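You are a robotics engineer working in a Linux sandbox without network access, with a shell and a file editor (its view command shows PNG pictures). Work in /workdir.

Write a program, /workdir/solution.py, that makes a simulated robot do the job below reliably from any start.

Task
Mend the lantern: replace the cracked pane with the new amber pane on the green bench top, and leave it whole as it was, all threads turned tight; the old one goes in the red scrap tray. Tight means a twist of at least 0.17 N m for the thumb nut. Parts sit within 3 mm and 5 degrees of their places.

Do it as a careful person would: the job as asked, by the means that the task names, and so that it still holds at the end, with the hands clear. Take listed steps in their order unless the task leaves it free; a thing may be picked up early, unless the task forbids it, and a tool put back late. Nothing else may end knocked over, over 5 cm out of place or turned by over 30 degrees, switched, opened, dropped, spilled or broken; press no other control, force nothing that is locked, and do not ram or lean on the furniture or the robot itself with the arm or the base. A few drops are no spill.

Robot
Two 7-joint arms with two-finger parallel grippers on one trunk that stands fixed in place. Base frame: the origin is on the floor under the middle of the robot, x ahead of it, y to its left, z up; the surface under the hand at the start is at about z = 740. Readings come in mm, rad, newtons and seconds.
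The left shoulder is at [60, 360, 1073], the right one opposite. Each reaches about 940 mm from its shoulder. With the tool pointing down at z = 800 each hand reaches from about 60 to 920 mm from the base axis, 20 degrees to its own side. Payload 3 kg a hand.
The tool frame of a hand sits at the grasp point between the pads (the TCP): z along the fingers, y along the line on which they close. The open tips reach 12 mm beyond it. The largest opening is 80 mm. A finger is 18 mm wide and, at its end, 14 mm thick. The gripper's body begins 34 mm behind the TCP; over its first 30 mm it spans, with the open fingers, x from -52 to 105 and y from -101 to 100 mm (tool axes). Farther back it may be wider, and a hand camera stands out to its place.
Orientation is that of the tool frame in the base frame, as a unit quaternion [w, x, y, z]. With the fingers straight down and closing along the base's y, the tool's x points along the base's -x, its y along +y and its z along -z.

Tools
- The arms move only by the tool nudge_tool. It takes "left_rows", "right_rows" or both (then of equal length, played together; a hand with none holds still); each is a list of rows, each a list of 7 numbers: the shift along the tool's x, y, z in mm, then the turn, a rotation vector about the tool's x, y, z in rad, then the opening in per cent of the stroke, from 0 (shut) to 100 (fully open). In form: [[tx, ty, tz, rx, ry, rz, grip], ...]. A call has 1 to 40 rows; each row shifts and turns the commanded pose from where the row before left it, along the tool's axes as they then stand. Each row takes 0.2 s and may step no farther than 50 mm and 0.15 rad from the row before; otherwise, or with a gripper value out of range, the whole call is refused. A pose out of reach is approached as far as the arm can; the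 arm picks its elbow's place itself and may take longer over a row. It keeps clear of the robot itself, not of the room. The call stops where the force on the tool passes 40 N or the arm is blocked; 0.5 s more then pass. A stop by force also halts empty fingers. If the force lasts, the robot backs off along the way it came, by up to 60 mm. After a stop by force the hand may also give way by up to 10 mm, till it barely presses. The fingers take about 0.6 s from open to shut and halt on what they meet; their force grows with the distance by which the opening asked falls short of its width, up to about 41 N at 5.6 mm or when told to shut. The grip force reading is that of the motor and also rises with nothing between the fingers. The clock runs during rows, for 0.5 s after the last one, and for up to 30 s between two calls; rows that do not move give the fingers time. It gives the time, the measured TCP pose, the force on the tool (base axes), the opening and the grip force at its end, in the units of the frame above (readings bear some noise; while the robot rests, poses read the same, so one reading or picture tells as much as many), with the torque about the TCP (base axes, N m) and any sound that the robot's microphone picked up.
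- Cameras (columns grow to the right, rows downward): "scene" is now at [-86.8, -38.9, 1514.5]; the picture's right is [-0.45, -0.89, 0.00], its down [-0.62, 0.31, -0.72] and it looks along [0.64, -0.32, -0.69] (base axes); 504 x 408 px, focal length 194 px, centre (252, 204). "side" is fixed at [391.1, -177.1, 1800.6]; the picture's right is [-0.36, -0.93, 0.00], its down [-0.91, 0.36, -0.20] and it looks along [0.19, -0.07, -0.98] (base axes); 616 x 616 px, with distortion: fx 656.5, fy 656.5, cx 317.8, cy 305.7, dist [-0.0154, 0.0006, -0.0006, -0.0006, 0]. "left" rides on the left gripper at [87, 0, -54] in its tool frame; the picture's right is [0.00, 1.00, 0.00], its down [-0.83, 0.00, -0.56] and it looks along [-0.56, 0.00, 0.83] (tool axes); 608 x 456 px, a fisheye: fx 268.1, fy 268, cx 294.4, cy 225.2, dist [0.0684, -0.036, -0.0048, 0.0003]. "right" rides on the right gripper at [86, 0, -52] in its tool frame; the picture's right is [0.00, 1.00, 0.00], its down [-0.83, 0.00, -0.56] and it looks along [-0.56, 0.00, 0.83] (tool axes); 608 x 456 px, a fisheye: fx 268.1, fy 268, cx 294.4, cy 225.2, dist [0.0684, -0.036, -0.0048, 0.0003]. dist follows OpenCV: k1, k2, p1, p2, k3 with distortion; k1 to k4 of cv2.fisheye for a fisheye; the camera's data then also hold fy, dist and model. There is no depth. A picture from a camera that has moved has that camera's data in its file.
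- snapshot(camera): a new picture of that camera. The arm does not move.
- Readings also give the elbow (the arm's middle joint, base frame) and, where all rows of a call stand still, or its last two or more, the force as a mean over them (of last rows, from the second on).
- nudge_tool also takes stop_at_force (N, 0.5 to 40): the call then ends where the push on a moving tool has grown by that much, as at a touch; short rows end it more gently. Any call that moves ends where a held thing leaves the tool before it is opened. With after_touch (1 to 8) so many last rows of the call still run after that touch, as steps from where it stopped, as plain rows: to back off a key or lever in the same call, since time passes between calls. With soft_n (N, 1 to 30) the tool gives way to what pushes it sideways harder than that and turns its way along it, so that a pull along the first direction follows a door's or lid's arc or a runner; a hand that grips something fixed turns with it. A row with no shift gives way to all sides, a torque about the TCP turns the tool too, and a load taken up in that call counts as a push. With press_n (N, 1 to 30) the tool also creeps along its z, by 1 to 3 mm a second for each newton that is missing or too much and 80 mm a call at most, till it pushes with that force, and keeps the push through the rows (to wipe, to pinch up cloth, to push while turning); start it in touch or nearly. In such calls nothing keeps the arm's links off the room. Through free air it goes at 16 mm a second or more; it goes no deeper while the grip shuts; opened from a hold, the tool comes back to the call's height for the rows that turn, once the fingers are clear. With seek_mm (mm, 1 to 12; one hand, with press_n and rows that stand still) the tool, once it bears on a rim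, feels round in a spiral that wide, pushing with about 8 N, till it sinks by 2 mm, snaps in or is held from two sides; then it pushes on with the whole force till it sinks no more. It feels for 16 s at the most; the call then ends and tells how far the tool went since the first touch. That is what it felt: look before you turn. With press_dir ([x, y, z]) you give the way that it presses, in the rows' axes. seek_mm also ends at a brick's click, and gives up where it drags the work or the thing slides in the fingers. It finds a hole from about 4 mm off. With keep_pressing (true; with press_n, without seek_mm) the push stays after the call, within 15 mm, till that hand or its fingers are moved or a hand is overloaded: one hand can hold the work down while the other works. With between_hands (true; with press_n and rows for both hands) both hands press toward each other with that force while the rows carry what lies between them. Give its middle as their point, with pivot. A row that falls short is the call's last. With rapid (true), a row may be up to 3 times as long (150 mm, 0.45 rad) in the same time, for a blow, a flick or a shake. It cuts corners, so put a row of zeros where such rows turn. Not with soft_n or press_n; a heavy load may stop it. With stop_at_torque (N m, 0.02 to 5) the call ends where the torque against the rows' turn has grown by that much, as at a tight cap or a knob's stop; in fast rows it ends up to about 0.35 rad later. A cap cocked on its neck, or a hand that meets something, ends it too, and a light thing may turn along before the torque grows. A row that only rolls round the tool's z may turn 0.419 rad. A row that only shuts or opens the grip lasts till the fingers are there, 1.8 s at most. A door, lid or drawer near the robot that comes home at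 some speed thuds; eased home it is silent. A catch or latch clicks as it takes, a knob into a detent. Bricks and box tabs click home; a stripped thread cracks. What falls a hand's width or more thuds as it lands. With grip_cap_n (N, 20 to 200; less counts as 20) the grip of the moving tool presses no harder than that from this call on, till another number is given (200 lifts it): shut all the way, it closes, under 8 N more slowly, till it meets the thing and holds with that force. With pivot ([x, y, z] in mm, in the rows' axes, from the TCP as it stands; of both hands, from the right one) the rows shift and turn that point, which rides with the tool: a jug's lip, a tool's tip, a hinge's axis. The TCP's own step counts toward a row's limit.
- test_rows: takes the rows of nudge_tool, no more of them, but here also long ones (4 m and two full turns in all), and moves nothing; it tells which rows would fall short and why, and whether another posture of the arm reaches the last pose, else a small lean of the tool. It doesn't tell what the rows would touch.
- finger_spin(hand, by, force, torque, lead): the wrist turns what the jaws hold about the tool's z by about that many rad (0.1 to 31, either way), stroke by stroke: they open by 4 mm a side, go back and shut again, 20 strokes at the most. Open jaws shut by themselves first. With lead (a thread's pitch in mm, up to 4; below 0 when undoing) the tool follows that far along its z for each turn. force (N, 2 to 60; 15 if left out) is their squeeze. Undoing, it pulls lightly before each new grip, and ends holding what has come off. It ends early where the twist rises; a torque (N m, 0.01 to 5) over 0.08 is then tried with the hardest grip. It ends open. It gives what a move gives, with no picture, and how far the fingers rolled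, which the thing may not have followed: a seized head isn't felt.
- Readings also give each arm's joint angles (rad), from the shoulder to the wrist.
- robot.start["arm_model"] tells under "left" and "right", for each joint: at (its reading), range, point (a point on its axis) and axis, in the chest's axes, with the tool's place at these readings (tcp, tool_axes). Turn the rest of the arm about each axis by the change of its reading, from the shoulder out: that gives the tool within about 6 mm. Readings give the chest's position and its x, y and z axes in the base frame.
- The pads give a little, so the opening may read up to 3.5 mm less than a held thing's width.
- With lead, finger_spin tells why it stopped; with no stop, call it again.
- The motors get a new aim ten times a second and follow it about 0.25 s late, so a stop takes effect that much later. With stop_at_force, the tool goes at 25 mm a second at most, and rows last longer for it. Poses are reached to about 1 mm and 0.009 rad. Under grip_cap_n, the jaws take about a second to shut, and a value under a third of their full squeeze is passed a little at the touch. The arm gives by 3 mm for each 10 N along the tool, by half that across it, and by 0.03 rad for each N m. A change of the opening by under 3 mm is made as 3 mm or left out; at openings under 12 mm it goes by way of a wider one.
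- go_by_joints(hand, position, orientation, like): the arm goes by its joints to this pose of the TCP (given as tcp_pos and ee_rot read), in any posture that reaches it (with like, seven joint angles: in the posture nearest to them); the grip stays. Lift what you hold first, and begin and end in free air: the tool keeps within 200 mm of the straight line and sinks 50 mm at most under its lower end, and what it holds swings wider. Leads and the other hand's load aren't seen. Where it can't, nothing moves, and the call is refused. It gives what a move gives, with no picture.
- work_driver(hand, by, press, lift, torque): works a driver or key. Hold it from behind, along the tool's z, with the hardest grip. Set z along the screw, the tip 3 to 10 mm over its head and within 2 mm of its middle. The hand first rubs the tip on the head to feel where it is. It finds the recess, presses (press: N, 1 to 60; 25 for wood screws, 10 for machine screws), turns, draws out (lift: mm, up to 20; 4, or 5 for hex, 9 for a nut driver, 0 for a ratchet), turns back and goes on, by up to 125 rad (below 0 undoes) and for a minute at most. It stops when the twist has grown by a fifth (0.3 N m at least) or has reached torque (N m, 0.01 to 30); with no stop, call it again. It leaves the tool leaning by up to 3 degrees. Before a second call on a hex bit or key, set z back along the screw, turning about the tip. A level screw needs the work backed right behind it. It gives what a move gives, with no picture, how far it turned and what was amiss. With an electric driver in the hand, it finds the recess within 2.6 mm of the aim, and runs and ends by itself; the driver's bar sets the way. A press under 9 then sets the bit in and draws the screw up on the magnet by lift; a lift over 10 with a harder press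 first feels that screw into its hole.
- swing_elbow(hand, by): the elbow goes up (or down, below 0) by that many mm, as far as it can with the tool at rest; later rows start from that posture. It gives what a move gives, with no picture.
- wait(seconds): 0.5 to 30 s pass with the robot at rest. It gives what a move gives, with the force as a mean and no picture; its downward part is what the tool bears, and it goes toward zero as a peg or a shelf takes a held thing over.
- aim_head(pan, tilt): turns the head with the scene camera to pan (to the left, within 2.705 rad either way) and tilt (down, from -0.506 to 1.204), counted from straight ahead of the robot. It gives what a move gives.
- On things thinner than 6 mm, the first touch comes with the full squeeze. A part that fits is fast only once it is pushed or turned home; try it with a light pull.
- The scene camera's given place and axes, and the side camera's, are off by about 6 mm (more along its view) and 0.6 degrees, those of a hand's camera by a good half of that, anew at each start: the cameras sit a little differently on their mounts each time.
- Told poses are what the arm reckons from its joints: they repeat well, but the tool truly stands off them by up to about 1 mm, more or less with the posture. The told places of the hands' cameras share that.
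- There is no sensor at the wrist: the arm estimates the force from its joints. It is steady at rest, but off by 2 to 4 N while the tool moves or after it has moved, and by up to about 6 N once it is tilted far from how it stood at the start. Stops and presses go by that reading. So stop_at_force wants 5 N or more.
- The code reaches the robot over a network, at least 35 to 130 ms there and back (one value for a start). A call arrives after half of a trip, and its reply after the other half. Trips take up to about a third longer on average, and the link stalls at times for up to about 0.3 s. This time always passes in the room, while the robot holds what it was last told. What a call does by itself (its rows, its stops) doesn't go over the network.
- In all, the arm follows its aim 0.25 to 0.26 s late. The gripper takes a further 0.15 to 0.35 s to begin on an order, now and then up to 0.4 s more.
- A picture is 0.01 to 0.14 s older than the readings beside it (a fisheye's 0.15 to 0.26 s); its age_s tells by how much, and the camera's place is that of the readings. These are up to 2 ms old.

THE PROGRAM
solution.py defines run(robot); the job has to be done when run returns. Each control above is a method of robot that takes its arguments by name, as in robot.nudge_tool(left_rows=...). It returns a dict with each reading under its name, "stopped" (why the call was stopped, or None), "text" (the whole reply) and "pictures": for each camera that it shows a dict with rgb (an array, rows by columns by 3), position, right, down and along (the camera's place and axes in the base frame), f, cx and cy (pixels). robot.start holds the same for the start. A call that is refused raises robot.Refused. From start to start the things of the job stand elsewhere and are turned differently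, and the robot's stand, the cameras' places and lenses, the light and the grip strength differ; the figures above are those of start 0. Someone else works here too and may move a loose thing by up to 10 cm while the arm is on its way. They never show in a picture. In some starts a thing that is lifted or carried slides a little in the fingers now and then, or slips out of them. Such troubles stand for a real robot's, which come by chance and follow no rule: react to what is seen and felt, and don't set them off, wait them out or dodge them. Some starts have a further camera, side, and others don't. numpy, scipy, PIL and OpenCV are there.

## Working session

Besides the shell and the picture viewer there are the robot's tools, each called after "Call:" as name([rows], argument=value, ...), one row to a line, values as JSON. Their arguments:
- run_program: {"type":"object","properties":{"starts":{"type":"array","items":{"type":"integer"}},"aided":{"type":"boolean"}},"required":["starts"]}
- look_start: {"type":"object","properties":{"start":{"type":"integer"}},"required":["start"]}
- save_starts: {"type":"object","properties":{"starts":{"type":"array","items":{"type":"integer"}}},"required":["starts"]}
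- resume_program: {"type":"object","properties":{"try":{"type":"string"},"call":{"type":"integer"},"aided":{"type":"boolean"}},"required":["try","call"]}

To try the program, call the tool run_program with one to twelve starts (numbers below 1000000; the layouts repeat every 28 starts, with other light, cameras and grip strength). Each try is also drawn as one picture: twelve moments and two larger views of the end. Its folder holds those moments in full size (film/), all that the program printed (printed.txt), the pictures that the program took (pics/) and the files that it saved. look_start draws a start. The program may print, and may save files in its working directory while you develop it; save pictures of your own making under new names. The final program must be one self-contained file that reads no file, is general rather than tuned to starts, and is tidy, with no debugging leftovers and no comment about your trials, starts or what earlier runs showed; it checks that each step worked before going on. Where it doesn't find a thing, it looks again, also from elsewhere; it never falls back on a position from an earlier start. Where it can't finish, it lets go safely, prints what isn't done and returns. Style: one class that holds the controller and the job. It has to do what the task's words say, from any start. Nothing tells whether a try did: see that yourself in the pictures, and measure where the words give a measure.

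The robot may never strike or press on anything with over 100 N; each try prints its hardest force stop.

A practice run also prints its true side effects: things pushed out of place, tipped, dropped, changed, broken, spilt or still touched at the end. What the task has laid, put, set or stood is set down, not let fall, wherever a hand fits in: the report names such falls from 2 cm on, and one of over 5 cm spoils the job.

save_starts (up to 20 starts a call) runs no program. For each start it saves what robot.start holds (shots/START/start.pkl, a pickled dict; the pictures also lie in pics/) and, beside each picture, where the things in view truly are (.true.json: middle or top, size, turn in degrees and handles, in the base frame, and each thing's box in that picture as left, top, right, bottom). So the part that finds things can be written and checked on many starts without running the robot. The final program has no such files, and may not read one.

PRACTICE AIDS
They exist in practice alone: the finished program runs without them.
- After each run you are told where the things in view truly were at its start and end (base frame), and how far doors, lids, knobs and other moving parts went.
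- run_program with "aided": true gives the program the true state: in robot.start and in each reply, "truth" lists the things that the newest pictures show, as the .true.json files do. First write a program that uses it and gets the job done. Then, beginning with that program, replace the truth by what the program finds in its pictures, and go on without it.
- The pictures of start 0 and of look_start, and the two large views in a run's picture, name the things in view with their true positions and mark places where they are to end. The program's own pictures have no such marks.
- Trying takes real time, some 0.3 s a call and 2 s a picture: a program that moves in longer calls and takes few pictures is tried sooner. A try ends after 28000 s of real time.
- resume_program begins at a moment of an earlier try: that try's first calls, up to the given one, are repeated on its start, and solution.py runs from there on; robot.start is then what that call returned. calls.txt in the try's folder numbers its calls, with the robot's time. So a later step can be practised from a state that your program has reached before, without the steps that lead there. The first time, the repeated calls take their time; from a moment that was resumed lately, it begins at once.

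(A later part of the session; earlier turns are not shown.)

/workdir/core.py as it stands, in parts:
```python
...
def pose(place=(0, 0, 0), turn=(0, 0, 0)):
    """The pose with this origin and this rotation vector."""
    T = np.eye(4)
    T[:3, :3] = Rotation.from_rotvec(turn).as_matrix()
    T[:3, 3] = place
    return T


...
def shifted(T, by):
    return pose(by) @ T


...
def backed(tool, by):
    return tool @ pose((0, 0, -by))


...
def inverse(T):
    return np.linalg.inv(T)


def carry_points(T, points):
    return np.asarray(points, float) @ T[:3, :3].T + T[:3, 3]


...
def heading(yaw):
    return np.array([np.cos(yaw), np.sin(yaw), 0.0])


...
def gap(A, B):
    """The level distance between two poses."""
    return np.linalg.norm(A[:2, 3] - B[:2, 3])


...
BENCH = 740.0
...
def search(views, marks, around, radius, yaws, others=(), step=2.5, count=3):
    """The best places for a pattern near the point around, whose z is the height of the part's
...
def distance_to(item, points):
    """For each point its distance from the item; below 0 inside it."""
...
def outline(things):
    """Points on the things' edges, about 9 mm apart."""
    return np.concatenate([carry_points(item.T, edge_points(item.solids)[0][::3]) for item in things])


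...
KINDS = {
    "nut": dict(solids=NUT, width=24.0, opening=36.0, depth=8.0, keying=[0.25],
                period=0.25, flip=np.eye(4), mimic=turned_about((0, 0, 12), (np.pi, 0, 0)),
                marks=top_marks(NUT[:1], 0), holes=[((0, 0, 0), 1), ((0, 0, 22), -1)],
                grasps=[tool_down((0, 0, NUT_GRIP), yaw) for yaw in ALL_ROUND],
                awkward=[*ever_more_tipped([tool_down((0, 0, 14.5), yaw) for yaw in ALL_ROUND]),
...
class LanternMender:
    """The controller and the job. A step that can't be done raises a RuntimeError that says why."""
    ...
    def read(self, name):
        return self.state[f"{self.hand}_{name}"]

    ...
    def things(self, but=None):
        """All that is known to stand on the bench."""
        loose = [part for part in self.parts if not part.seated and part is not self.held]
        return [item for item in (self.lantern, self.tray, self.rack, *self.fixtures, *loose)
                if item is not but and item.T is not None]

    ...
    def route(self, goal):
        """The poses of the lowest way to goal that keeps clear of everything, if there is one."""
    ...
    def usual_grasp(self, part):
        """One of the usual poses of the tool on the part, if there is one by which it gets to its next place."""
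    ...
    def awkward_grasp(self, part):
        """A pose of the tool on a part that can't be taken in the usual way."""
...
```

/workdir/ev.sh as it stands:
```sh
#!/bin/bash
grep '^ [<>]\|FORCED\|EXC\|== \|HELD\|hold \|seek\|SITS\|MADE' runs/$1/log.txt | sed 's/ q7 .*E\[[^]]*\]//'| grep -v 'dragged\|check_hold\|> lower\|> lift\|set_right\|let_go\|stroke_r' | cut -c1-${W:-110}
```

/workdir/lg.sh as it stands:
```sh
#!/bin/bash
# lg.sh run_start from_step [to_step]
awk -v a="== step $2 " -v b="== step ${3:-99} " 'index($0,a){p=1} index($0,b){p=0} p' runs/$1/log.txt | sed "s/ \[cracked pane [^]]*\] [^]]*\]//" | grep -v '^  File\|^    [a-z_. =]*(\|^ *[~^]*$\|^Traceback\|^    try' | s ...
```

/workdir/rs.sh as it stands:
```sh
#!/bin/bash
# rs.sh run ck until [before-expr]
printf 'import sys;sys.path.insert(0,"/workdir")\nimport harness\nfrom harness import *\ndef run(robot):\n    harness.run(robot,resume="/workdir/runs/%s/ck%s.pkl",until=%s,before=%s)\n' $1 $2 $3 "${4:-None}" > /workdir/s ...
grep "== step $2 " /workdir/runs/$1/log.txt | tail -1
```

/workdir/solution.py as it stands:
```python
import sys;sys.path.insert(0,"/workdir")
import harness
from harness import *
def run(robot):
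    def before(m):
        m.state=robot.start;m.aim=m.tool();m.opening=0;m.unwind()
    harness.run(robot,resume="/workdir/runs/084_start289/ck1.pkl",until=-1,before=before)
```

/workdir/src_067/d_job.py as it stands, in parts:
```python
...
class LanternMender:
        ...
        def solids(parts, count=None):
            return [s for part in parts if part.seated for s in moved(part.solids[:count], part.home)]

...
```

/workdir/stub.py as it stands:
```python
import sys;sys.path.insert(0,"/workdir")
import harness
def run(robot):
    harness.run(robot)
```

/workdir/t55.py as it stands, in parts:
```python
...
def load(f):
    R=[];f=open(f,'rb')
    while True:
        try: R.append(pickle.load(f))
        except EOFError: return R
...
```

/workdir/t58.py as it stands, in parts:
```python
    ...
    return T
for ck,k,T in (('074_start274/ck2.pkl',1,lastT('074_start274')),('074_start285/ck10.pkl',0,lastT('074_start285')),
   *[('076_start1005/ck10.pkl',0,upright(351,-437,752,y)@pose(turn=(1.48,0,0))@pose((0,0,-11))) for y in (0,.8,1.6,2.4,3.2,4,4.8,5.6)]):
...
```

```bash
cd /workdir && ./rs.sh 083_start289 1 2
```

```text
== step 1 take off the first nut call 73 t 182 real 208 cpu 22
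```

Call:
resume_program(try="083_start289", call=73, aided=true)

```text
start 289: the program ran to its end; ended at 620 s after 181 calls; force stops 0; side effects: none; picture: runs/086_start289/film.png
truly, at the start (base frame, mm): white lantern middle [669.0, 48.0, 807.0], turned -33.0 degrees; amber pane middle [626.0, 76.0, 795.0], turned 57.0 degrees; amber pane middle [713.0, 19.0, 795.0], turned 57.0 degrees; amber pane middle [866.0, -60.0, 791.0], turned -45.0 degrees; lantern frame middle [669.0, 48.0, 847.0], turned -33.0 degrees; lantern roof middle [669.0, 48.0, 878.0], turned -33.0 degrees; thumb nut middle [597.0, 33.0, 871.0], turned -33.0 degrees; thumb nut middle [741.0, 63.0, 871.0], turned -33.0 degrees; cracked pane middle [641.0, 4.0, 795.0], turned -33.0 degrees; red scrap tray top [778.0, -170.0, 744.0], turned -45.0 degrees; leaflet middle [670.0, 388.0, 885.0], turned -48.0 degrees; red scrap tray middle [778.0, -170.0, 752.0], turned -45.0 degrees
truly, at the end (base frame, mm): white lantern middle [670.0, 48.0, 807.0], turned -33.0 degrees; amber pane middle [626.0, 76.0, 795.0], turned 57.0 degrees; amber pane middle [714.0, 19.0, 795.0], turned 57.0 degrees; amber pane middle [866.0, -60.0, 791.0], turned -45.0 degrees; lantern frame middle [670.0, 48.0, 847.0], turned -33.0 degrees; lantern roof middle [670.0, 48.0, 878.0], turned -33.0 degrees; thumb nut middle [518.0, -8.0, 751.0], turned 125.0 degrees; thumb nut middle [356.0, 201.0, 751.0], turned 47.0 degrees; cracked pane middle [641.0, 4.0, 795.0], turned -33.0 degrees; red scrap tray top [778.0, -170.0, 744.0], turned -45.0 degrees; red scrap tray middle [778.0, -170.0, 752.0], turned -45.0 degrees; leaflet middle [670.0, 388.0, 885.0], turned -48.0 degrees
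truly, parts that move: light switch rocker turns from -7 (shut) to 7 (open) degrees: 7 at the start, 7 to 7 on the way, 7 at the end
The lantern is mended.
```

```bash
cd /workdir && ./ev.sh 086_start289; grep -c leant runs/086_start289/log.txt; ./rs.sh 083_start292 8 8
```

```text
== step 1 take off the first nut call 73 t 182 real 0 cpu 1
 > take a thumb nut
 < take False
 > park
    hold [-1.84 -0.25 -4.23] [-1.668, -2.312, 0.288]
 > find a thumb nut 
    MADE nut 4 [353.9, 199.9, 752.4] yaw44 tilt36 seated0 best n/a TRUE [([597.0, 32.0, 871.0], -33.0, 0), ([3
 > take a thumb nut
 < take False
 > park
    hold [-5.32 -0.04 12.46] [-0.523, -0.437, 1.691]
 > find a thumb nut 
    MADE nut 4 [353.3, 204.1, 751.7] yaw87 tilt88 seated0 best n/a TRUE [([597.0, 32.0, 871.0], -33.0, 0), ([3
 > take a thumb nut
 < take False
 > recover
 > find a thumb nut 
    MADE nut 3 [341.2, 203.8, 751.6] yaw-80 tilt86 seated0 best n/a TRUE [([597.0, 32.0, 871.0], -33.0, 0), ([
== step 1 take off the first nut call 155 t 370 real 145 cpu 29
 > take a thumb nut
 < take False
 > park
    hold [-13.03  -1.71  12.35] [-1.035, -1.111, 1.229]
 > find a thumb nut 
    MADE nut 4 [365.6, 206.4, 751.7] yaw-51 tilt86 seated0 best n/a TRUE [([597.0, 32.0, 871.0], -33.0, 0), ([
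 > take a thumb nut
 < take False
 > park
    hold [-10.82   0.12  11.56] [-0.622, -0.862, 1.139]
 > find a thumb nut 
    MADE nut 4 [356.0, 199.8, 751.0] yaw-146 tilt0 seated0 best n/a TRUE [([597.0, 32.0, 871.0], -33.0, 0), ([
== step 2 take off the second nut call 217 t 509 real 254 cpu 48
 > take a thumb nut
 > unwind
 < take True
 > unscrew
 > comes_off
 < comes_off True
 > park
    hold [-0.6  -0.2  15.96] [0.0, 0.0, -0.0]
== end call 254 t 620 real 365 cpu 51
0
== step 8 put on the roof call 217 t 468 real 555 cpu 39
```

Call:
resume_program(try="083_start292", call=217, aided=true)

```text
start 292: the program ran to its end; ended at 570 s after 48 calls; force stops 0; side effects: none; picture: runs/087_start292/film.png
truly, at the start (base frame, mm): white lantern middle [594.0, 235.0, 807.0], turned -45.0 degrees; amber pane middle [557.0, 272.0, 795.0], turned 45.0 degrees; amber pane middle [866.0, 81.0, 791.0], turned -45.0 degrees; lantern frame middle [594.0, 235.0, 847.0], turned -45.0 degrees; lantern roof middle [594.0, 235.0, 878.0], turned -45.0 degrees; thumb nut middle [520.0, 235.0, 871.0], turned -45.0 degrees; thumb nut middle [667.0, 235.0, 871.0], turned -45.0 degrees; cracked pane middle [557.0, 198.0, 795.0], turned -45.0 degrees; red scrap tray top [733.0, 30.0, 744.0], turned -41.0 degrees; leaflet middle [679.0, 485.0, 885.0], turned -59.0 degrees
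truly, at the end (base frame, mm): white lantern middle [594.0, 235.0, 807.0], turned -45.0 degrees; amber pane middle [631.0, 272.0, 795.0], turned -45.0 degrees; amber pane middle [557.0, 271.0, 795.0], turned 45.0 degrees; amber pane middle [631.0, 198.0, 795.0], turned 46.0 degrees; amber pane middle [558.0, 198.0, 795.0], turned -44.0 degrees; lantern frame middle [594.0, 235.0, 847.0], turned -45.0 degrees; lantern roof middle [594.0, 235.0, 878.0], turned -44.0 degrees; thumb nut middle [538.0, 99.0, 751.0], turned 167.0 degrees; thumb nut middle [490.0, 146.0, 751.0], turned -123.0 degrees; cracked pane middle [729.0, 22.0, 746.0], turned -25.0 degrees; red scrap tray top [730.0, 24.0, 744.0], turned -41.0 degrees; leaflet middle [679.0, 485.0, 885.0], turned -59.0 degrees; red scrap tray middle [730.0, 24.0, 752.0], turned -41.0 degrees
The lantern is mended.
```

```bash
cd /workdir && ./ev.sh 087_start292
```

```text
== step 8 put on the roof call 217 t 468 real 0 cpu 1
 > fetch the roof
 > take the roof
 < take False
 > park
    hold [-8.41 -0.11 40.34] [-0.074, -0.189, 0.748]
 > find the roof 
    SITS roof 4v 0.32 n210
    MADE roof 4 [473.0, 353.7, 764.0] yaw45 tilt0 seated0 best n/a TRUE [([474.0, 355.0, 764.0], 45.0, 0)]
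 > take the roof
 < take True
 > seat
    hold [-0.02  0.68 43.78] [-0.003, -0.014, -1.53]
 > has_tipped
 < has_tipped False
 < lower True
    SITS roof 1v 0.83 n166
== end call 265 t 570 real 80 cpu 12
```

```bash
cd /workdir && cat > t63.py <<'EOF'
import sys,pickle,glob,re,numpy as np
sys.path.insert(0,'/workdir')
# what the other worker did in natural aided runs
n=0
for d in sorted(glob.glob('runs/0[5-8]*_start*')):
    try: L=open(d+'/log.txt').read().split('\n')
    except: continue
    if not L[0].startswith('== step 0') or any('FORCED' in l for l in L): continue
    n+=1;step=None;last=''
    for l in L:
        if l.startswith('== step'): step=l.split()[2]
        if l.startswith(' > '): last=l[3:]
        m=re.search(r'fit (\S+( lantern)?) 1v share (\S+) n\d+ \((\S+),(\S+),\S+ yaw(\S+) .* err\[\s*(\S+)\s+(\S+)\s+\S+\s*\] (\S+)',l)
        if m and last.startswith(('take','seat','lay','check_hold')) and step!='0':
            e=np.hypot(float(m.group(7)),float(m.group(8)))
            if e>15 and e<130 and (d,step)!=globals().get('seen'):
                seen=(d,step);print(d[5:],'step',step,last.split()[0],m.group(1),round(e),m.group(9),'|',end=' ')
print(n)
EOF
python t63.py | sed 's/| /\n/g' | awk '{printf "%s s%s %s %s %s %s %s; ",$1,$3,$4,$5,$6,$7,$8}'
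```

```text
052_start16 s7 take frame 53 -0.5 ; 053_start108 s5 lay_in_tray tray 20 -0.0 ; 053_start109 s7 take frame 69 0.1 ; 053_start111 s5 lay_in_tray tray 16 -0.0 ; 053_start111 s10 take nut 61 19.4 ; 054_start103 s5 lay_in_tray tray 15 -0.4 ; 054_start114 s5 lay_in_tray tray 21 -2.3 ; 055_start117 s5 lay_in_tray tray 22 -0.6 ; 055_start117 s7 take frame 94 -1.9 ; 055_start118 s7 take frame 62 -0.4 ; 055_start119 s7 check_hold white lantern 104 0.2; 055_start121 s5 lay_in_tray tray 18 0.1 ; 055_start126 s10 check_hold white lantern 26 23.8; 056_start124 s5 lay_in_tray tray 23 0.3 ; 056_start127 s5 lay_in_tray tray 21 -0.3 ; 056_start131 s5 lay_in_tray tray 22 -0.4 ; 056_start132 s8 take roof 84 1.1 ; 056_start134 s6 take pane 24 -0.6 ; 056_start134 s8 take roof 60 2.9 ; 056_start136 s6 take pane 19 1.0 ; 056_start136 s8 take roof 59 -0.7 ; 056_start138 s8 take roof 81 1.1 ; 059_start140 s7 take frame 94 -3.0 ; 059_start142 s5 lay_in_tray tray 22 -0.3 ; 059_start144 s5 lay_in_tray tray 16 2.2 ; 059_start152 s5 lay_in_tray tray 21 0.0 ; 059_start152 s7 take frame 56 2.7 ; 060_start149 s5 lay_in_tray tray 19 -0.0 ; 060_start149 s6 lay_in_tray tray 28 -0.1 ; 060_start154 s5 lay_in_tray tray 25 -1.2 ; 060_start162 s6 take pane 22 0.2 ; 063_start200 s6 lay_in_tray tray 21 -0.0 ; 063_start201 s2 take white lantern 19 15.4; 063_start204 s8 check_hold roof 17 1.7 ; 063_start205 s5 lay_in_tray tray 20 1.8 ; 063_start208 s5 lay_in_tray tray 22 0.2 ; 063_start209 s5 lay_in_tray tray 27 -0.0 ; 063_start215 s10 take nut 63 -8.1 ; 063_start220 s8 take roof 93 -3.9 ; 070_start227 s6 take pane 27 -0.2 ; 070_start227 s9 take nut 83 -19.1 ; 070_start230 s9 take nut 70 22.5 ; 070_start231 s7 check_hold white lantern 104 0.0; 071_start236 s5 lay_in_tray tray 22 0.2 ; 071_start238 s5 lay_in_tray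 tray 23 -0.2 ; 071_start242 s5 lay_in_tray tray 23 0.3 ; 071_start243 s5 lay_in_tray tray 22 -0.5 ; 071_start243 s8 take roof 67 -7.0 ; 071_start245 s7 take frame 86 -0.4 ; 071_start247 s6 take pane 22 -0.2 ; 071_start247 s7 take frame 59 0.1 ; 072_start248 s5 lay_in_tray tray 22 -0.2 ; 072_start248 s7 take frame 104 -0.5 ; 072_start249 s5 lay_in_tray tray 17 1.8 ; 072_start250 s10 take nut 94 -4.8 ; 072_start251 s6 take pane 26 0.4 ; 072_start252 s5 lay_in_tray tray 17 -0.2 ; 072_start257 s9 check_hold white lantern 100 -4.9; 072_start258 s7 take frame 90 -8.0 ; 076_start1005 s7 check_hold white lantern 26 11.6; 083_start292 s8 take roof 73 0.9 ; 083_start293 s5 lay_in_tray tray 21 0.1 ; 083_start294 s5 lay_in_tray tray 16 0.3 ; 123 s     ; 
```

```bash
cd /workdir && cat > t64.py <<'EOF'
import sys,pickle,time,glob,numpy as np
sys.path.insert(0,'/workdir')
from core import *
np.set_printoptions(suppress=True,precision=0,linewidth=200)
def mk(ck):
    v=pickle.load(open(ck,'rb'))['vars'];m=LanternMender.__new__(LanternMender);m.__dict__.update(v)
    for p in m.parts: s=p.solids;vars(p).update(KINDS[p.kind]);vars(p).setdefault('misses',[]);p.solids=s
    m.can_follow=lambda T:True
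    return m
seen={}
for f in sorted(glob.glob('runs/0[678]*_start*/ck10.pkl')):
    s=int(f.split('start')[1].split('/')[0])
    if glob.glob(f.replace('ck10','ck0')) and 'FORCED' not in open(f.replace('ck10.pkl','log.txt')).read(): seen[s%28]=f
rng=np.random.default_rng(int(sys.argv[1]));tot={}
for L in sorted(seen)[int(sys.argv[1])::2]:
  for k in (7,8,9,10):
    m=mk(seen[L].replace('ck10',f'ck{k}'));p={7:m.frame,8:m.roof,9:m.nuts[1],10:m.nuts[0]}[k]
    if p.seated or p.T is None: continue
    T0=p.T;n=0
    for _ in range(60):
        p.T=shifted(T0,rng.uniform(50,100)*heading(rng.uniform(0,6.28)))
        o=outline([p]);low=o[o[:,2]<BENCH+9]
        if min(distance_to(t,o).min() for t in m.things(but=p))<8: continue
        if (np.abs(carry_points(inverse(m.bench.T),o)[:,:2])>m.bench.solids[0].half[:2]).any(): continue
        n+=1;m.opening=p.opening
        try:
            G=m.usual_grasp(p);r='usual'
            if G is None: G=m.awkward_grasp(p);r='awk'
            if m.route(backed(p.T@G,35)) is None: r='noroute'
        except RuntimeError: r='none'
        tot[p.kind,r]=tot.get((p.kind,r),0)+1
        if r in('none','noroute'): print(L,p.kind,r,p.T[:2,3],'out',round(gap(p.T,pose(m.shoulder))),'clear',[round(distance_to(t,o).min()) for t in m.things(but=p)],flush=True)
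        if n==8: break
print(sorted(tot.items()))
EOF
(timeout 500 python t64.py 0 > my/t64_0.txt & timeout 500 python t64.py 1 > my/t64_1.txt; wait); cat my/t64_?.txt
```

```text
2 nut none [ 416. -242.] out 375 clear [19, 84, 296, 463, 219, 356, 89, 207]
2 nut none [ 419. -225.] out 384 clear [11, 98, 309, 460, 214, 352, 104, 216]
2 nut none [ 405. -215.] out 374 clear [22, 114, 326, 475, 228, 365, 119, 233]
2 nut none [ 584. -298.] out 527 clear [17, 87, 182, 296, 56, 199, 92]
8 nut noroute [613. 114.] out 606 clear [48, 72, 192, 367, 221, 359, 77]
10 nut none [593. 360.] out 533 clear [8, 357, 368, 206, 62, 205, 361, 187]
10 nut none [568. 377.] out 508 clear [23, 384, 397, 211, 67, 210, 388, 190]
10 nut none [591. 395.] out 532 clear [42, 388, 396, 182, 39, 182, 392, 216]
12 nut none [483. 247.] out 438 clear [9, 234, 338, 414, 211, 348, 238]
14 nut none [ 590. -293.] out 535 clear [14, 143, 185, 239, 68, 210, 148, 173]
14 nut none [ 434. -197.] out 408 clear [12, 204, 302, 394, 221, 359, 209]
20 nut noroute [ 365. -335.] out 306 clear [43, 188, 264, 463, 220, 358, 192, 127]
20 nut none [ 362. -283.] out 312 clear [15, 240, 307, 466, 226, 363, 244]
22 nut noroute [ 350. -286.] out 299 clear [21, 82, 240, 478, 312, 446, 87]
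1 nut none [ 473. -267.] out 423 clear [11, 206, 246, 408, 225, 363, 210]
3 nut noroute [ 297. -226.] out 272 clear [66, 186, 363, 482, 319, 453, 191, 147]
7 nut none [ 584. -204.] out 547 clear [71, 149, 232, 197, 16, 160, 154, 272]
9 frame noroute [385. 335.] out 326 clear [237, 462, 471, 242, 97, 241, 466, 290, 170, 73]
9 nut none [684. 168.] out 653 clear [30, 228, 217, 225, 58, 201, 233, 218]
9 nut none [714. 178.] out 679 clear [54, 228, 206, 197, 30, 173, 233, 246]
11 nut none [694. 243.] out 644 clear [71, 229, 213, 217, 27, 170, 235, 216]
11 nut none [706. 185.] out 669 clear [13, 171, 162, 249, 52, 195, 176, 187]
11 nut none [698. 242.] out 648 clear [70, 227, 209, 215, 24, 167, 232, 218]
15 nut none [ 532. -291.] out 477 clear [10, 148, 240, 302, 161, 300, 153, 84]
15 nut none [ 686. -331.] out 626 clear [56, 234, 219, 148, 8, 151, 238]
19 nut none [623. 358.] out 563 clear [16, 108, 290, 245, 70, 212, 113, 212]
19 nut none [388. 331.] out 329 clear [32, 239, 458, 430, 231, 368, 243]
19 nut noroute [364. 285.] out 312 clear [78, 236, 461, 480, 282, 418, 240]
21 nut none [ 647. -221.] out 603 clear [10, 184, 210, 229, 55, 198, 188, 110]
23 frame noroute [ 695. -436.] out 639 clear [106, 125, 41, 84, 11, 11, 129, 308, 332, 166]
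23 nut none [ 376. -287.] out 324 clear [8, 187, 256, 455, 239, 376, 191]
```

```bash
cd /workdir && pkill -f t64.py; cp stub.py solution.py
```

```text
(no output)
```

Call:
run_program(starts=[298,299,300,301,302,303,304,305,306,307,308,309], aided=true)

```text
start 298: the program ran to its end; ended at 851 s after 517 calls; force stops 0; side effects: none; picture: runs/088_start298/film.png
truly, at the start (base frame, mm): white lantern middle [634.0, 257.0, 807.0], turned -36.0 degrees; amber pane middle [592.0, 288.0, 795.0], turned 54.0 degrees; amber pane middle [676.0, 226.0, 795.0], turned 54.0 degrees; amber pane middle [902.0, -25.0, 791.0], turned -45.0 degrees; lantern frame middle [634.0, 257.0, 847.0], turned -36.0 degrees; lantern roof middle [634.0, 257.0, 878.0], turned -36.0 degrees; thumb nut middle [561.0, 246.0, 871.0], turned -36.0 degrees; thumb nut middle [707.0, 268.0, 871.0], turned -36.0 degrees; cracked pane middle [603.0, 215.0, 795.0], turned -36.0 degrees; red scrap tray top [711.0, 24.0, 744.0], turned 119.0 degrees; leaflet middle [748.0, 407.0, 885.0], turned -42.0 degrees; red scrap tray middle [711.0, 24.0, 752.0], turned 119.0 degrees
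truly, at the end (base frame, mm): white lantern middle [631.0, 261.0, 807.0], turned -40.0 degrees; amber pane middle [591.0, 294.0, 795.0], turned 50.0 degrees; amber pane middle [670.0, 227.0, 795.0], turned 50.0 degrees; amber pane middle [598.0, 221.0, 795.0], turned -40.0 degrees; lantern frame middle [631.0, 261.0, 847.0], turned -40.0 degrees; lantern roof middle [631.0, 261.0, 878.0], turned -40.0 degrees; thumb nut middle [558.0, 254.0, 871.0], turned 61.0 degrees; thumb nut middle [705.0, 267.0, 871.0], turned 69.0 degrees; cracked pane middle [707.0, 19.0, 746.0], turned -45.0 degrees; red scrap tray top [708.0, 21.0, 744.0], turned 119.0 degrees
The lantern is mended.

start 299: the program ran to its end; ended at 818 s after 422 calls; force stops 0; side effects: none; picture: runs/088_start299/film.png
truly, at the start (base frame, mm): white lantern middle [517.0, 338.0, 807.0], turned -55.0 degrees; amber pane middle [487.0, 381.0, 795.0], turned 35.0 degrees; amber pane middle [546.0, 296.0, 795.0], turned 35.0 degrees; amber pane middle [866.0, 81.0, 791.0], turned -45.0 degrees; lantern frame middle [517.0, 338.0, 847.0], turned -55.0 degrees; lantern roof middle [517.0, 338.0, 878.0], turned -55.0 degrees; thumb nut middle [444.0, 351.0, 871.0], turned -55.0 degrees; thumb nut middle [589.0, 325.0, 871.0], turned -55.0 degrees; cracked pane middle [474.0, 309.0, 795.0], turned -55.0 degrees; red scrap tray top [660.0, 128.0, 744.0], turned 149.0 degrees; leaflet middle [707.0, 478.0, 885.0], turned -37.0 degrees; light switch rocker middle [520.0, 803.0, 1193.0], turned to 7.0 degrees (shut -7.0, open 7.0); red scrap tray middle [660.0, 128.0, 752.0], turned 149.0 degrees
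truly, at the end (base frame, mm): white lantern middle [516.0, 340.0, 807.0], turned -56.0 degrees; amber pane middle [545.0, 296.0, 795.0], turned 34.0 degrees; amber pane middle [473.0, 310.0, 795.0], turned -56.0 degrees; lantern frame middle [515.0, 340.0, 847.0], turned -56.0 degrees; lantern roof middle [515.0, 340.0, 878.0], turned -56.0 degrees; thumb nut middle [443.0, 353.0, 871.0], turned 63.0 degrees; thumb nut middle [588.0, 326.0, 871.0], turned 63.0 degrees; cracked pane middle [656.0, 123.0, 746.0], turned -17.0 degrees; red scrap tray top [659.0, 126.0, 744.0], turned 149.0 degrees
truly, parts that move: light switch rocker turns from -7 (shut) to 7 (open) degrees: 7 at the start, 7 to 7 on the way, 7 at the end
The lantern is mended.

start 300: the program ran to its end; ended at 818 s after 435 calls; force stops 0; side effects: none; picture: runs/088_start300/film.png
truly, at the start (base frame, mm): white lantern middle [480.0, -256.0, 807.0], turned -119.0 degrees; amber pane middle [505.0, -211.0, 795.0], turned -29.0 degrees; amber pane middle [455.0, -302.0, 795.0], turned -29.0 degrees; amber pane middle [570.0, -605.0, 791.0], turned -90.0 degrees; lantern frame middle [480.0, -256.0, 847.0], turned -119.0 degrees; lantern roof middle [480.0, -256.0, 878.0], turned -119.0 degrees; thumb nut middle [459.0, -186.0, 871.0], turned -119.0 degrees; thumb nut middle [500.0, -327.0, 871.0], turned -119.0 degrees; cracked pane middle [434.0, -231.0, 795.0], turned -119.0 degrees; red scrap tray top [430.0, -620.0, 744.0], turned -90.0 degrees; leaflet middle [667.0, -238.0, 885.0], turned -93.0 degrees; red scrap tray middle [430.0, -620.0, 752.0], turned -90.0 degrees
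truly, at the end (base frame, mm): white lantern middle [480.0, -256.0, 807.0], turned -119.0 degrees; amber pane middle [506.0, -211.0, 795.0], turned -29.0 degrees; amber pane middle [454.0, -301.0, 795.0], turned -29.0 degrees; amber pane middle [435.0, -231.0, 795.0], turned 61.0 degrees; lantern frame middle [480.0, -257.0, 847.0], turned -119.0 degrees; lantern roof middle [481.0, -256.0, 878.0], turned -119.0 degrees; thumb nut middle [460.0, -185.0, 871.0], turned -77.0 degrees; thumb nut middle [500.0, -327.0, 871.0], turned -137.0 degrees; cracked pane middle [431.0, -622.0, 746.0], turned 165.0 degrees; red scrap tray top [430.0, -620.0, 744.0], turned -90.0 degrees; leaflet middle [667.0, -238.0, 885.0], turned -93.0 degrees
The lantern is mended.

start 301: the program ran to its end; ended at 803 s after 453 calls; force stops 0; side effects: none; picture: runs/088_start301/film.png
truly, at the start (base frame, mm): white lantern middle [588.0, -133.0, 807.0], turned -29.0 degrees; amber pane middle [543.0, -108.0, 795.0], turned 61.0 degrees; amber pane middle [620.0, -505.0, 791.0], turned -90.0 degrees; lantern frame middle [588.0, -133.0, 847.0], turned -29.0 degrees; lantern roof middle [588.0, -133.0, 878.0], turned -29.0 degrees; thumb nut middle [518.0, -153.0, 871.0], turned -29.0 degrees; thumb nut middle [659.0, -114.0, 871.0], turned -29.0 degrees; cracked pane middle [563.0, -179.0, 795.0], turned -29.0 degrees; red scrap tray top [491.0, -456.0, 744.0], turned -126.0 degrees; red scrap tray middle [491.0, -456.0, 752.0], turned -126.0 degrees; leaflet middle [795.0, -50.0, 885.0], turned -95.0 degrees
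truly, at the end (base frame, mm): white lantern middle [591.0, -132.0, 807.0], turned -29.0 degrees; amber pane middle [545.0, -107.0, 795.0], turned 61.0 degrees; amber pane middle [566.0, -178.0, 795.0], turned -29.0 degrees; lantern frame middle [591.0, -133.0, 847.0], turned -29.0 degrees; lantern roof middle [590.0, -132.0, 878.0], turned -29.0 degrees; thumb nut middle [520.0, -152.0, 871.0], turned 3.0 degrees; thumb nut middle [662.0, -112.0, 871.0], turned 143.0 degrees; cracked pane middle [494.0, -451.0, 746.0], turned -20.0 degrees; red scrap tray top [491.0, -456.0, 744.0], turned -126.0 degrees; red scrap tray middle [491.0, -456.0, 752.0], turned -126.0 degrees
truly, parts that move: light switch rocker turns from -7 (shut) to 7 (open) degrees: 7 at the start, 7 to 7 on the way, 7 at the end
The lantern is mended.

start 302: the program ran to its end; ended at 746 s after 403 calls; force stops 1, the hardest at 40 N; side effects: none; picture: runs/088_start302/film.png
truly, at the start (base frame, mm): white lantern middle [440.0, -191.0, 807.0], turned -88.0 degrees; amber pane middle [491.0, -190.0, 795.0], turned -88.0 degrees; amber pane middle [438.0, -139.0, 795.0], turned 2.0 degrees; amber pane middle [441.0, -243.0, 795.0], turned 2.0 degrees; amber pane middle [570.0, -505.0, 791.0], turned -90.0 degrees; lantern frame middle [440.0, -191.0, 847.0], turned -88.0 degrees; lantern roof middle [440.0, -191.0, 878.0], turned -88.0 degrees; thumb nut middle [386.0, -141.0, 871.0], turned -88.0 degrees; thumb nut middle [493.0, -242.0, 871.0], turned -88.0 degrees; cracked pane middle [388.0, -193.0, 795.0], turned -88.0 degrees; red scrap tray top [448.0, -467.0, 744.0], turned -14.0 degrees; red scrap tray middle [448.0, -467.0, 752.0],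 turned -14.0 degrees; leaflet middle [703.0, -61.0, 885.0], turned -79.0 degrees
truly, at the end (base frame, mm): white lantern middle [440.0, -193.0, 807.0], turned -88.0 degrees; amber pane middle [492.0, -191.0, 795.0], turned -88.0 degrees; amber pane middle [438.0, -141.0, 795.0], turned 2.0 degrees; amber pane middle [442.0, -245.0, 795.0], turned 2.0 degrees; amber pane middle [388.0, -195.0, 795.0], turned 92.0 degrees; lantern frame middle [440.0, -193.0, 847.0], turned -88.0 degrees; lantern roof middle [440.0, -193.0, 878.0], turned -88.0 degrees; thumb nut middle [386.0, -143.0, 871.0], turned -105.0 degrees; thumb nut middle [494.0, -243.0, 871.0], turned -80.0 degrees; cracked pane middle [447.0, -473.0, 746.0], turned -179.0 degrees; red scrap tray top [448.0, -472.0, 744.0], turned -14.0 degrees; red scrap tray middle [448.0, -472.0, 752.0], turned -14.0 degrees
The lantern is mended.

start 303: the program ran to its end; ended at 737 s after 379 calls; force stops 0; side effects: none; picture: runs/088_start303/film.png
truly, at the start (base frame, mm): white lantern middle [447.0, -340.0, 807.0], turned -122.0 degrees; amber pane middle [474.0, -296.0, 795.0], turned -32.0 degrees; amber pane middle [420.0, -385.0, 795.0], turned -32.0 degrees; amber pane middle [570.0, -555.0, 791.0], turned -90.0 degrees; lantern frame middle [447.0, -340.0, 847.0], turned -122.0 degrees; lantern roof middle [447.0, -340.0, 878.0], turned -122.0 degrees; thumb nut middle [430.0, -269.0, 871.0], turned -122.0 degrees; thumb nut middle [464.0, -412.0, 871.0], turned -122.0 degrees; cracked pane middle [403.0, -313.0, 795.0], turned -122.0 degrees; red scrap tray top [430.0, -570.0, 744.0], turned -90.0 degrees; red scrap tray middle [430.0, -570.0, 752.0], turned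 -90.0 degrees; leaflet middle [713.0, -162.0, 885.0], turned -99.0 degrees
truly, at the end (base frame, mm): white lantern middle [447.0, -338.0, 807.0], turned -124.0 degrees; amber pane middle [476.0, -295.0, 795.0], turned -34.0 degrees; amber pane middle [404.0, -309.0, 795.0], turned 56.0 degrees; lantern frame middle [448.0, -338.0, 847.0], turned -124.0 degrees; lantern roof middle [448.0, -338.0, 878.0], turned -124.0 degrees; thumb nut middle [433.0, -266.0, 871.0], turned -152.0 degrees; thumb nut middle [462.0, -410.0, 871.0], turned -132.0 degrees; cracked pane middle [429.0, -573.0, 746.0], turned 165.0 degrees; red scrap tray top [430.0, -570.0, 744.0], turned -90.0 degrees
The lantern is mended.

start 304: the program ran to its end; ended at 720 s after 379 calls; force stops 0; side effects: none; picture: runs/088_start304/film.png
truly, at the start (base frame, mm): white lantern middle [707.0, 69.0, 807.0], turned -74.0 degrees; amber pane middle [693.0, 119.0, 795.0], turned 16.0 degrees; amber pane middle [722.0, 19.0, 795.0], turned 16.0 degrees; amber pane middle [902.0, -25.0, 791.0], turned -45.0 degrees; lantern frame middle [707.0, 69.0, 847.0], turned -74.0 degrees; lantern roof middle [707.0, 69.0, 878.0], turned -74.0 degrees; thumb nut middle [643.0, 105.0, 871.0], turned -74.0 degrees; thumb nut middle [772.0, 34.0, 871.0], turned -74.0 degrees; cracked pane middle [657.0, 55.0, 795.0], turned -74.0 degrees; red scrap tray top [813.0, -134.0, 744.0], turned -45.0 degrees; leaflet middle [741.0, 317.0, 885.0], turned -51.0 degrees; red scrap tray middle [813.0, -134.0, 752.0], turned -45.0 degrees
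truly, at the end (base frame, mm): white lantern middle [708.0, 68.0, 807.0], turned -77.0 degrees; amber pane middle [720.0, 17.0, 795.0], turned 13.0 degrees; amber pane middle [658.0, 56.0, 795.0], turned 103.0 degrees; lantern frame middle [709.0, 67.0, 847.0], turned -77.0 degrees; lantern roof middle [708.0, 67.0, 878.0], turned -77.0 degrees; thumb nut middle [646.0, 107.0, 871.0], turned 38.0 degrees; thumb nut middle [770.0, 29.0, 871.0], turned 55.0 degrees; cracked pane middle [813.0, -135.0, 746.0], turned -120.0 degrees; red scrap tray top [813.0, -134.0, 744.0], turned -45.0 degrees; light switch rocker middle [555.0, 697.0, 1193.0], turned to 7.0 degrees (shut -7.0, open 7.0)
truly, parts that move: light switch rocker turns from -7 (shut) to 7 (open) degrees: 7 at the start, 7 to 7 on the way, 7 at the end
The lantern is mended.

start 305: the program ran to its end; ended at 734 s after 390 calls; force stops 0; side effects: none; picture: runs/088_start305/film.png
truly, at the start (base frame, mm): white lantern middle [425.0, -257.0, 807.0], turned -140.0 degrees; amber pane middle [458.0, -297.0, 795.0], turned -140.0 degrees; amber pane middle [465.0, -223.0, 795.0], turned -50.0 degrees; amber pane middle [385.0, -290.0, 795.0], turned -50.0 degrees; amber pane middle [520.0, -605.0, 791.0], turned -90.0 degrees; lantern frame middle [425.0, -257.0, 847.0], turned -140.0 degrees; lantern roof middle [425.0, -257.0, 878.0], turned -140.0 degrees; thumb nut middle [432.0, -183.0, 871.0], turned -140.0 degrees; thumb nut middle [418.0, -330.0, 871.0], turned -140.0 degrees; cracked pane middle [392.0, -217.0, 795.0], turned -140.0 degrees; red scrap tray top [380.0, -620.0, 744.0], turned -90.0 degrees; leaflet middle [673.0, -138.0, 885.0], turned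 -79.0 degrees; red scrap tray middle [380.0, -620.0, 752.0], turned -90.0 degrees
truly, at the end (base frame, mm): white lantern middle [423.0, -256.0, 807.0], turned -141.0 degrees; amber pane middle [456.0, -296.0, 795.0], turned -141.0 degrees; amber pane middle [464.0, -223.0, 795.0], turned -51.0 degrees; amber pane middle [383.0, -289.0, 795.0], turned -51.0 degrees; amber pane middle [390.0, -215.0, 795.0], turned 39.0 degrees; lantern frame middle [423.0, -255.0, 847.0], turned -141.0 degrees; lantern roof middle [423.0, -256.0, 878.0], turned -141.0 degrees; thumb nut middle [431.0, -182.0, 871.0], turned -103.0 degrees; thumb nut middle [415.0, -329.0, 871.0], turned -75.0 degrees; cracked pane middle [380.0, -622.0, 746.0], turned 165.0 degrees; red scrap tray top [380.0, -620.0, 744.0], turned -90.0 degrees
The lantern is mended.

start 306: the program ran to its end; ended at 744 s after 386 calls; force stops 0; side effects: none; picture: runs/088_start306/film.png
truly, at the start (base frame, mm): white lantern middle [591.0, 123.0, 807.0], turned -80.0 degrees; amber pane middle [582.0, 175.0, 795.0], turned 10.0 degrees; amber pane middle [599.0, 72.0, 795.0], turned 10.0 degrees; amber pane middle [866.0, -60.0, 791.0], turned -45.0 degrees; lantern frame middle [591.0, 123.0, 847.0], turned -80.0 degrees; lantern roof middle [591.0, 123.0, 878.0], turned -80.0 degrees; thumb nut middle [531.0, 166.0, 871.0], turned -80.0 degrees; thumb nut middle [650.0, 81.0, 871.0], turned -80.0 degrees; cracked pane middle [539.0, 115.0, 795.0], turned -80.0 degrees; red scrap tray top [718.0, -108.0, 744.0], turned 179.0 degrees; leaflet middle [667.0, 392.0, 885.0], turned -49.0 degrees; red scrap tray middle [718.0, -108.0, 752.0], turned 179.0 degrees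; light switch rocker middle [520.0, 662.0, 1193.0], turned to 7.0 degrees (shut -7.0, open 7.0)
truly, at the end (base frame, mm): white lantern middle [594.0, 123.0, 807.0], turned -82.0 degrees; amber pane middle [602.0, 72.0, 795.0], turned 8.0 degrees; amber pane middle [543.0, 116.0, 795.0], turned -82.0 degrees; lantern frame middle [594.0, 123.0, 847.0], turned -82.0 degrees; lantern roof middle [594.0, 123.0, 878.0], turned -82.0 degrees; thumb nut middle [535.0, 167.0, 871.0], turned 43.0 degrees; thumb nut middle [653.0, 79.0, 871.0], turned 48.0 degrees; cracked pane middle [723.0, -106.0, 746.0], turned -75.0 degrees; red scrap tray top [718.0, -108.0, 744.0], turned 179.0 degrees; light switch rocker middle [520.0, 662.0, 1193.0], turned to 7.0 degrees (shut -7.0, open 7.0); leaflet middle [667.0, 392.0, 885.0], turned -49.0 degrees
truly, parts that move: light switch rocker turns from -7 (shut) to 7 (open) degrees: 7 at the start, 7 to 7 on the way, 7 at the end
The lantern is mended.

start 307: the program ran to its end; ended at 482 s after 186 calls; force stops 2, the hardest at 52 N; side effects: ln nut1 is still touched; picture: runs/088_start307/film.png
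truly, at the start (base frame, mm): white lantern middle [586.0, -203.0, 807.0], turned -22.0 degrees; amber pane middle [538.0, -184.0, 795.0], turned 68.0 degrees; amber pane middle [620.0, -505.0, 791.0], turned -90.0 degrees; lantern frame middle [586.0, -203.0, 847.0], turned -22.0 degrees; lantern roof middle [586.0, -203.0, 878.0], turned -22.0 degrees; thumb nut middle [518.0, -232.0, 871.0], turned -22.0 degrees; thumb nut middle [654.0, -174.0, 871.0], turned -22.0 degrees; cracked pane middle [566.0, -251.0, 795.0], turned -22.0 degrees; red scrap tray top [484.0, -415.0, 744.0], turned 152.0 degrees; red scrap tray middle [484.0, -415.0, 752.0], turned 152.0 degrees; leaflet middle [784.0, -89.0, 885.0], turned -92.0 degrees
truly, at the end (base frame, mm): white lantern middle [605.0, -475.0, 933.0], turned -86.0 degrees; amber pane middle [595.0, -424.0, 945.0], turned 22.0 degrees; amber pane middle [624.0, -505.0, 791.0], turned -90.0 degrees; lantern frame middle [631.0, -486.0, 961.0], turned -86.0 degrees; lantern roof middle [651.0, -495.0, 983.0], turned -86.0 degrees; thumb nut middle [607.0, -463.0, 1034.0], turned 54.0 degrees; thumb nut middle [440.0, -350.0, 751.0], turned 151.0 degrees; cracked pane middle [558.0, -488.0, 954.0], turned -86.0 degrees; red scrap tray top [498.0, -443.0, 744.0], turned 148.0 degrees; red scrap tray middle [498.0, -443.0, 752.0], turned 148.0 degrees
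truly, parts that move: light switch rocker turns from -7 (shut) to 7 (open) degrees: 7 at the start, 7 to 7 on the way, 7 at the end
Stopped: the arm met something on its way. Not done: take off the second nut, take off the roof, take off the frame, put the cracked pane in the tray, put in the new pane, put on the frame, put on the roof, screw on the first nut, screw on the second nut, draw back.
The arm stays where it is: the lantern can't be found.

start 308: the program ran to its end; ended at 1002 s after 604 calls; force stops 0; side effects: none; picture: runs/088_start308/film.png
truly, at the start (base frame, mm): white lantern middle [621.0, -303.0, 807.0], turned -50.0 degrees; amber pane middle [588.0, -264.0, 795.0], turned 40.0 degrees; amber pane middle [620.0, -505.0, 791.0], turned -90.0 degrees; lantern frame middle [621.0, -303.0, 847.0], turned -50.0 degrees; lantern roof middle [621.0, -303.0, 878.0], turned -50.0 degrees; thumb nut middle [548.0, -297.0, 871.0], turned -50.0 degrees; thumb nut middle [695.0, -309.0, 871.0], turned -50.0 degrees; cracked pane middle [582.0, -337.0, 795.0], turned -50.0 degrees; red scrap tray top [480.0, -520.0, 744.0], turned -90.0 degrees; red scrap tray middle [480.0, -520.0, 752.0], turned -90.0 degrees
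truly, at the end (base frame, mm): white lantern middle [623.0, -302.0, 807.0], turned -51.0 degrees; amber pane middle [589.0, -261.0, 795.0], turned 39.0 degrees; amber pane middle [582.0, -334.0, 795.0], turned -51.0 degrees; lantern frame middle [623.0, -302.0, 847.0], turned -51.0 degrees; lantern roof middle [623.0, -301.0, 878.0], turned -51.0 degrees; thumb nut middle [550.0, -294.0, 871.0], turned -28.0 degrees; thumb nut middle [696.0, -310.0, 871.0], turned 163.0 degrees; cracked pane middle [480.0, -523.0, 746.0], turned -15.0 degrees; red scrap tray top [480.0, -520.0, 744.0], turned -90.0 degrees; red scrap tray middle [480.0, -520.0, 752.0], turned -90.0 degrees
truly, parts that move: light switch rocker turns from -7 (shut) to 7 (open) degrees: 7 at the start, 7 to 7 on the way, 7 at the end
The lantern is mended.

start 309: the program ran to its end; ended at 789 s after 408 calls; force stops 0; side effects: none; picture: runs/088_start309/film.png
truly, at the start (base frame, mm): white lantern middle [561.0, -233.0, 807.0], turned -142.0 degrees; amber pane middle [520.0, -265.0, 795.0], turned -52.0 degrees; amber pane middle [620.0, -555.0, 791.0], turned -90.0 degrees; lantern frame middle [561.0, -233.0, 847.0], turned -142.0 degrees; lantern roof middle [561.0, -233.0, 878.0], turned -142.0 degrees; thumb nut middle [569.0, -160.0, 871.0], turned -142.0 degrees; thumb nut middle [552.0, -306.0, 871.0], turned -142.0 degrees; cracked pane middle [528.0, -192.0, 795.0], turned -142.0 degrees; red scrap tray top [480.0, -570.0, 744.0], turned -90.0 degrees; leaflet middle [772.0, -77.0, 885.0], turned -89.0 degrees; red scrap tray middle [480.0, -570.0, 752.0], turned -90.0 degrees
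truly, at the end (base frame, mm): white lantern middle [560.0, -235.0, 807.0], turned -141.0 degrees; amber pane middle [519.0, -268.0, 795.0], turned -51.0 degrees; amber pane middle [528.0, -195.0, 795.0], turned 39.0 degrees; lantern frame middle [559.0, -235.0, 847.0], turned -141.0 degrees; lantern roof middle [559.0, -235.0, 878.0], turned -142.0 degrees; thumb nut middle [568.0, -162.0, 871.0], turned -94.0 degrees; thumb nut middle [552.0, -308.0, 871.0], turned -78.0 degrees; cracked pane middle [482.0, -564.0, 746.0], turned 165.0 degrees; red scrap tray top [480.0, -570.0, 744.0], turned -90.0 degrees
The lantern is mended.
```

```bash
cd /workdir && W=230 ./lg.sh 088_start307 2 | sed -E 's/ Q\[[^]]*\] E\[[^]]*\]//; s/hardest press.*stops so far: [0-9]*//' | head -64
```

```text
== step 2 take off the second nut call 91 t 206 real 245 cpu 20
 > take a thumb nut
  #92 [210] 15  p[519.2, -232.9, 932.4] F[-0.1, 0.6, 0.8] Mz0.24 w35.7 q7 -0.101
  #93 snap
    fit white lantern 1v share 0.70 n493 (587.6,-204.5,740.0 158.9) moved[ 0.97 -0.73  0.  ] err[ 0.62 -0.5   0.  ] -0.1
  #94 [212] 4  p[520.8, -234.4, 901.4] F[-0.7, -0.6, -0.6] Mz0.27 w35.7 q7 -0.106
  #95 [214] 6 SF p[520.7, -234.3, 875.9] F[0.1, -0.9, 1.7] Mz0.33 w35.7 q7 -0.106
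  #96 [215] 1  p[520.5, -234.2, 875.9] F[-0.6, -0.2, 1.8] Mz0.33 w24.4 q7 -0.108
 < take True
 > unscrew
 > stroke_range 
 < stroke_range [np.float64(1.8581794595737922), np.float64(6.508179459573776)]
  #97 [217] 8  p[520.7, -234.8, 878.0] F[-0.6, 1.7, 1.3] Mz0.28 w36.3 q7 1.536
  #98 [222] 14  p[519.7, -234.1, 875.9] F[0.0, 1.3, -2.2] Mz0.27 w24.4 q7 -3.021
  #99 [227] 15  p[520.0, -233.6, 878.8] F[-0.9, -2.0, 1.6] Mz0.07 w36.3 q7 1.545
  #100 [231] 14  p[519.8, -235.6, 876.9] F[-0.7, -1.8, 3.2] Mz-0.01 w24.4 q7 -3.009
  #101 [235] 15  p[520.3, -235.3, 879.3] F[-0.2, 0.6, 1.3] Mz0.21 w36.3 q7 1.559
  #102 [239] 14  p[520.6, -232.8, 877.7] F[0.5, 3.1, 2.8] Mz0.21 w24.4 q7 -3.019
  #103 [243] 15  p[520.2, -233.8, 880.2] F[0.0, -0.3, -0.4] Mz0.17 w36.3 q7 1.553
  #104 [247] 14  p[519.8, -234.9, 878.6] F[-3.1, -0.3, 2.0] Mz0.38 w24.4 q7 -3.019
  #105 [251] 15  p[520.4, -234.5, 880.8] F[0.5, 0.6, -1.4] Mz0.17 w36.3 q7 1.555
  #106 [255] 14  p[520.1, -234.2, 879.6] F[-0.7, 0.7, 1.5] Mz0.01 w24.4 q7 -3.016
  #107 [258] 15  p[520.7, -234.6, 881.5] F[0.1, -0.7, -0.3] Mz0.18 w36.3 q7 1.569
  #108 [262] 14  p[519.8, -233.7, 879.9] F[-0.8, 2.2, 0.7] Mz0.26 w24.1 q7 -3.025
  #109 [266] 15  p[520.1, -233.9, 882.7] F[1.1, 0.4, 1.3] Mz0.26 w36.1 q7 1.553
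  #110 [271] 14  p[520.2, -234.5, 880.3] F[-0.3, 2.1, -2.3] Mz0.37 w23.9 q7 -3.021
  #111 [276] 15  p[520.4, -234.2, 882.8] F[2.0, -0.4, 1.2] Mz0.39 w35.9 q7 1.546
  #112 [280] 14  p[520.5, -234.9, 881.5] F[-2.9, -0.9, -3.0] Mz0.08 w23.7 q7 -2.998
  #113 [284] 15  p[520.6, -234.4, 884.0] F[1.8, -0.4, -1.5] Mz0.19 w35.7 q7 1.571
  #114 [288] 13  p[520.3, -234.3, 881.9] F[0.7, 1.4, -0.1] Mz0.09 w23.5 q7 -2.704
 > comes_off
  #115 [290] 7  p[520.4, -234.0, 887.6] F[0.7, 1.0, -1.7] Mz-0.05 w23.5 q7 -2.714
  #116 snap
    fit white lantern 1v share 0.74 n68 (589.2,-200.8,741.5 158.4 tilt3.6) moved[1.57 3.75 1.49] err[ 5.21 -0.66  1.36] -1.6
  #117 [291] 4  p[520.3, -234.3, 881.9] F[-0.3, 2.0, -1.4] Mz0.16 w23.3 q7 -2.702
 < comes_off False
  #118 [295] 14  p[521.0, -234.3, 883.4] F[-0.9, 1.0, -0.6] Mz0.17 w36.3 q7 1.573
  #119 [299] 14  p[519.6, -234.0, 880.9] F[1.1, 4.0, 0.3] Mz0.1 w22.7 q7 -2.998
  #120 [303] 15  p[520.0, -233.8, 884.3] F[2.2, -0.8, 2.8] Mz0.17 w35.7 q7 1.562
  #121 [307] 13  p[521.8, -234.4, 883.3] F[2.9, -1.7, 7.0] Mz0.11 w0.0 q7 -2.503
EXC Astray('a thumb nut slipped out of the fingers') take_off pick_up unscrew grip_anew play lose
 > recover
  #122 [309] 10  p[520.3, -234.9, 932.2] F[-0.2, -0.6, 0.5] Mz0.09 w35.9 q7 -2.597
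 > find a thumb nut 
  #123 [315] 23  p[492.9, -242.6, 1038.6] F[-0.4, 1.0, 0.1] Mz-0.01 w35.9 q7 -0.222
  #124 snap
  #125 [319] 15  p[508.9, -207.5, 1039.5] F[-0.5, -1.1, 1.0] Mz0.1 w35.9 q7 1.166
  #126 snap
  #127 [325] 27  p[527.6, -263.5, 1040.0] F[-0.6, -0.8, 1.1] Mz0.31 w35.9 q7 -1.669
  #128 snap
  #129 [329] 15  p[551.7, -233.6, 1040.3] F[1.3, -0.2, -1.3] Mz0.1 w35.9 q7 -2.957
  #130 snap
    fit white lantern 4v share 0.05 n97 (585.6,-204.0,740.0 160.3) moved[-1.99  0.5   0.  ] err[89.63 -1.    0.  ] -34.7
    sightings 4 [[564.0, -241.0, 876.0], [445.0, -353.0, 764.0], [431.0, -164.0, 862.0]]
  #131 [336] 25  p[534.8, -248.3, 976.9] F[-0.2, 1.1, 1.5] Mz0.3 w35.9 q7 -0.037
  #132 snap
  #133 [340] 15  p[552.6, -213.8, 977.3] F[0.4, -0.4, 0.8] Mz0.04 w35.9 q7 1.47
  #134 snap
  #135 [346] 25  p[568.2, -270.8, 977.4] F[-0.2, 2.2, 0.0] Mz0.31 w35.9 q7 -1.538
  #136 snap
  #137 [350] 15  p[594.2, -241.5, 977.3] F[-0.2, -1.0, 0.0] Mz0.17 w35.9 q7 -2.845
  #138 snap
    MADE nut 4 [559.9, -239.9, 876.5] -179 tilt2 seated0 best n/a TRUE [([560.0, -240.0, 877.0], -44.0, 0), ([440.0, -350.0, 751.0], 151.0, 0)]
== step 2 take off the second nut call 138 t 350 real 391 cpu 29
```

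```bash
cd /workdir && cat sm2.py; python sm2.py 088 200
```

```text
import subprocess,sys,re
o=subprocess.run(['python','sm.py',sys.argv[1],'60'],capture_output=True,text=True).stdout
for l in o.split('\n'):
    p=[x for x in l.split(' | ') if not re.match(r'(9|10)#\d+:off',x) and not re.match(r'[fr]0\.[6-9]|T0\.\d+ L',x)]
    if l: print(' | '.join(p)[:int(sys.argv[2]) if len(sys.argv)>2 else 400])
start298 T0.65 L0.65 | p0.50
```

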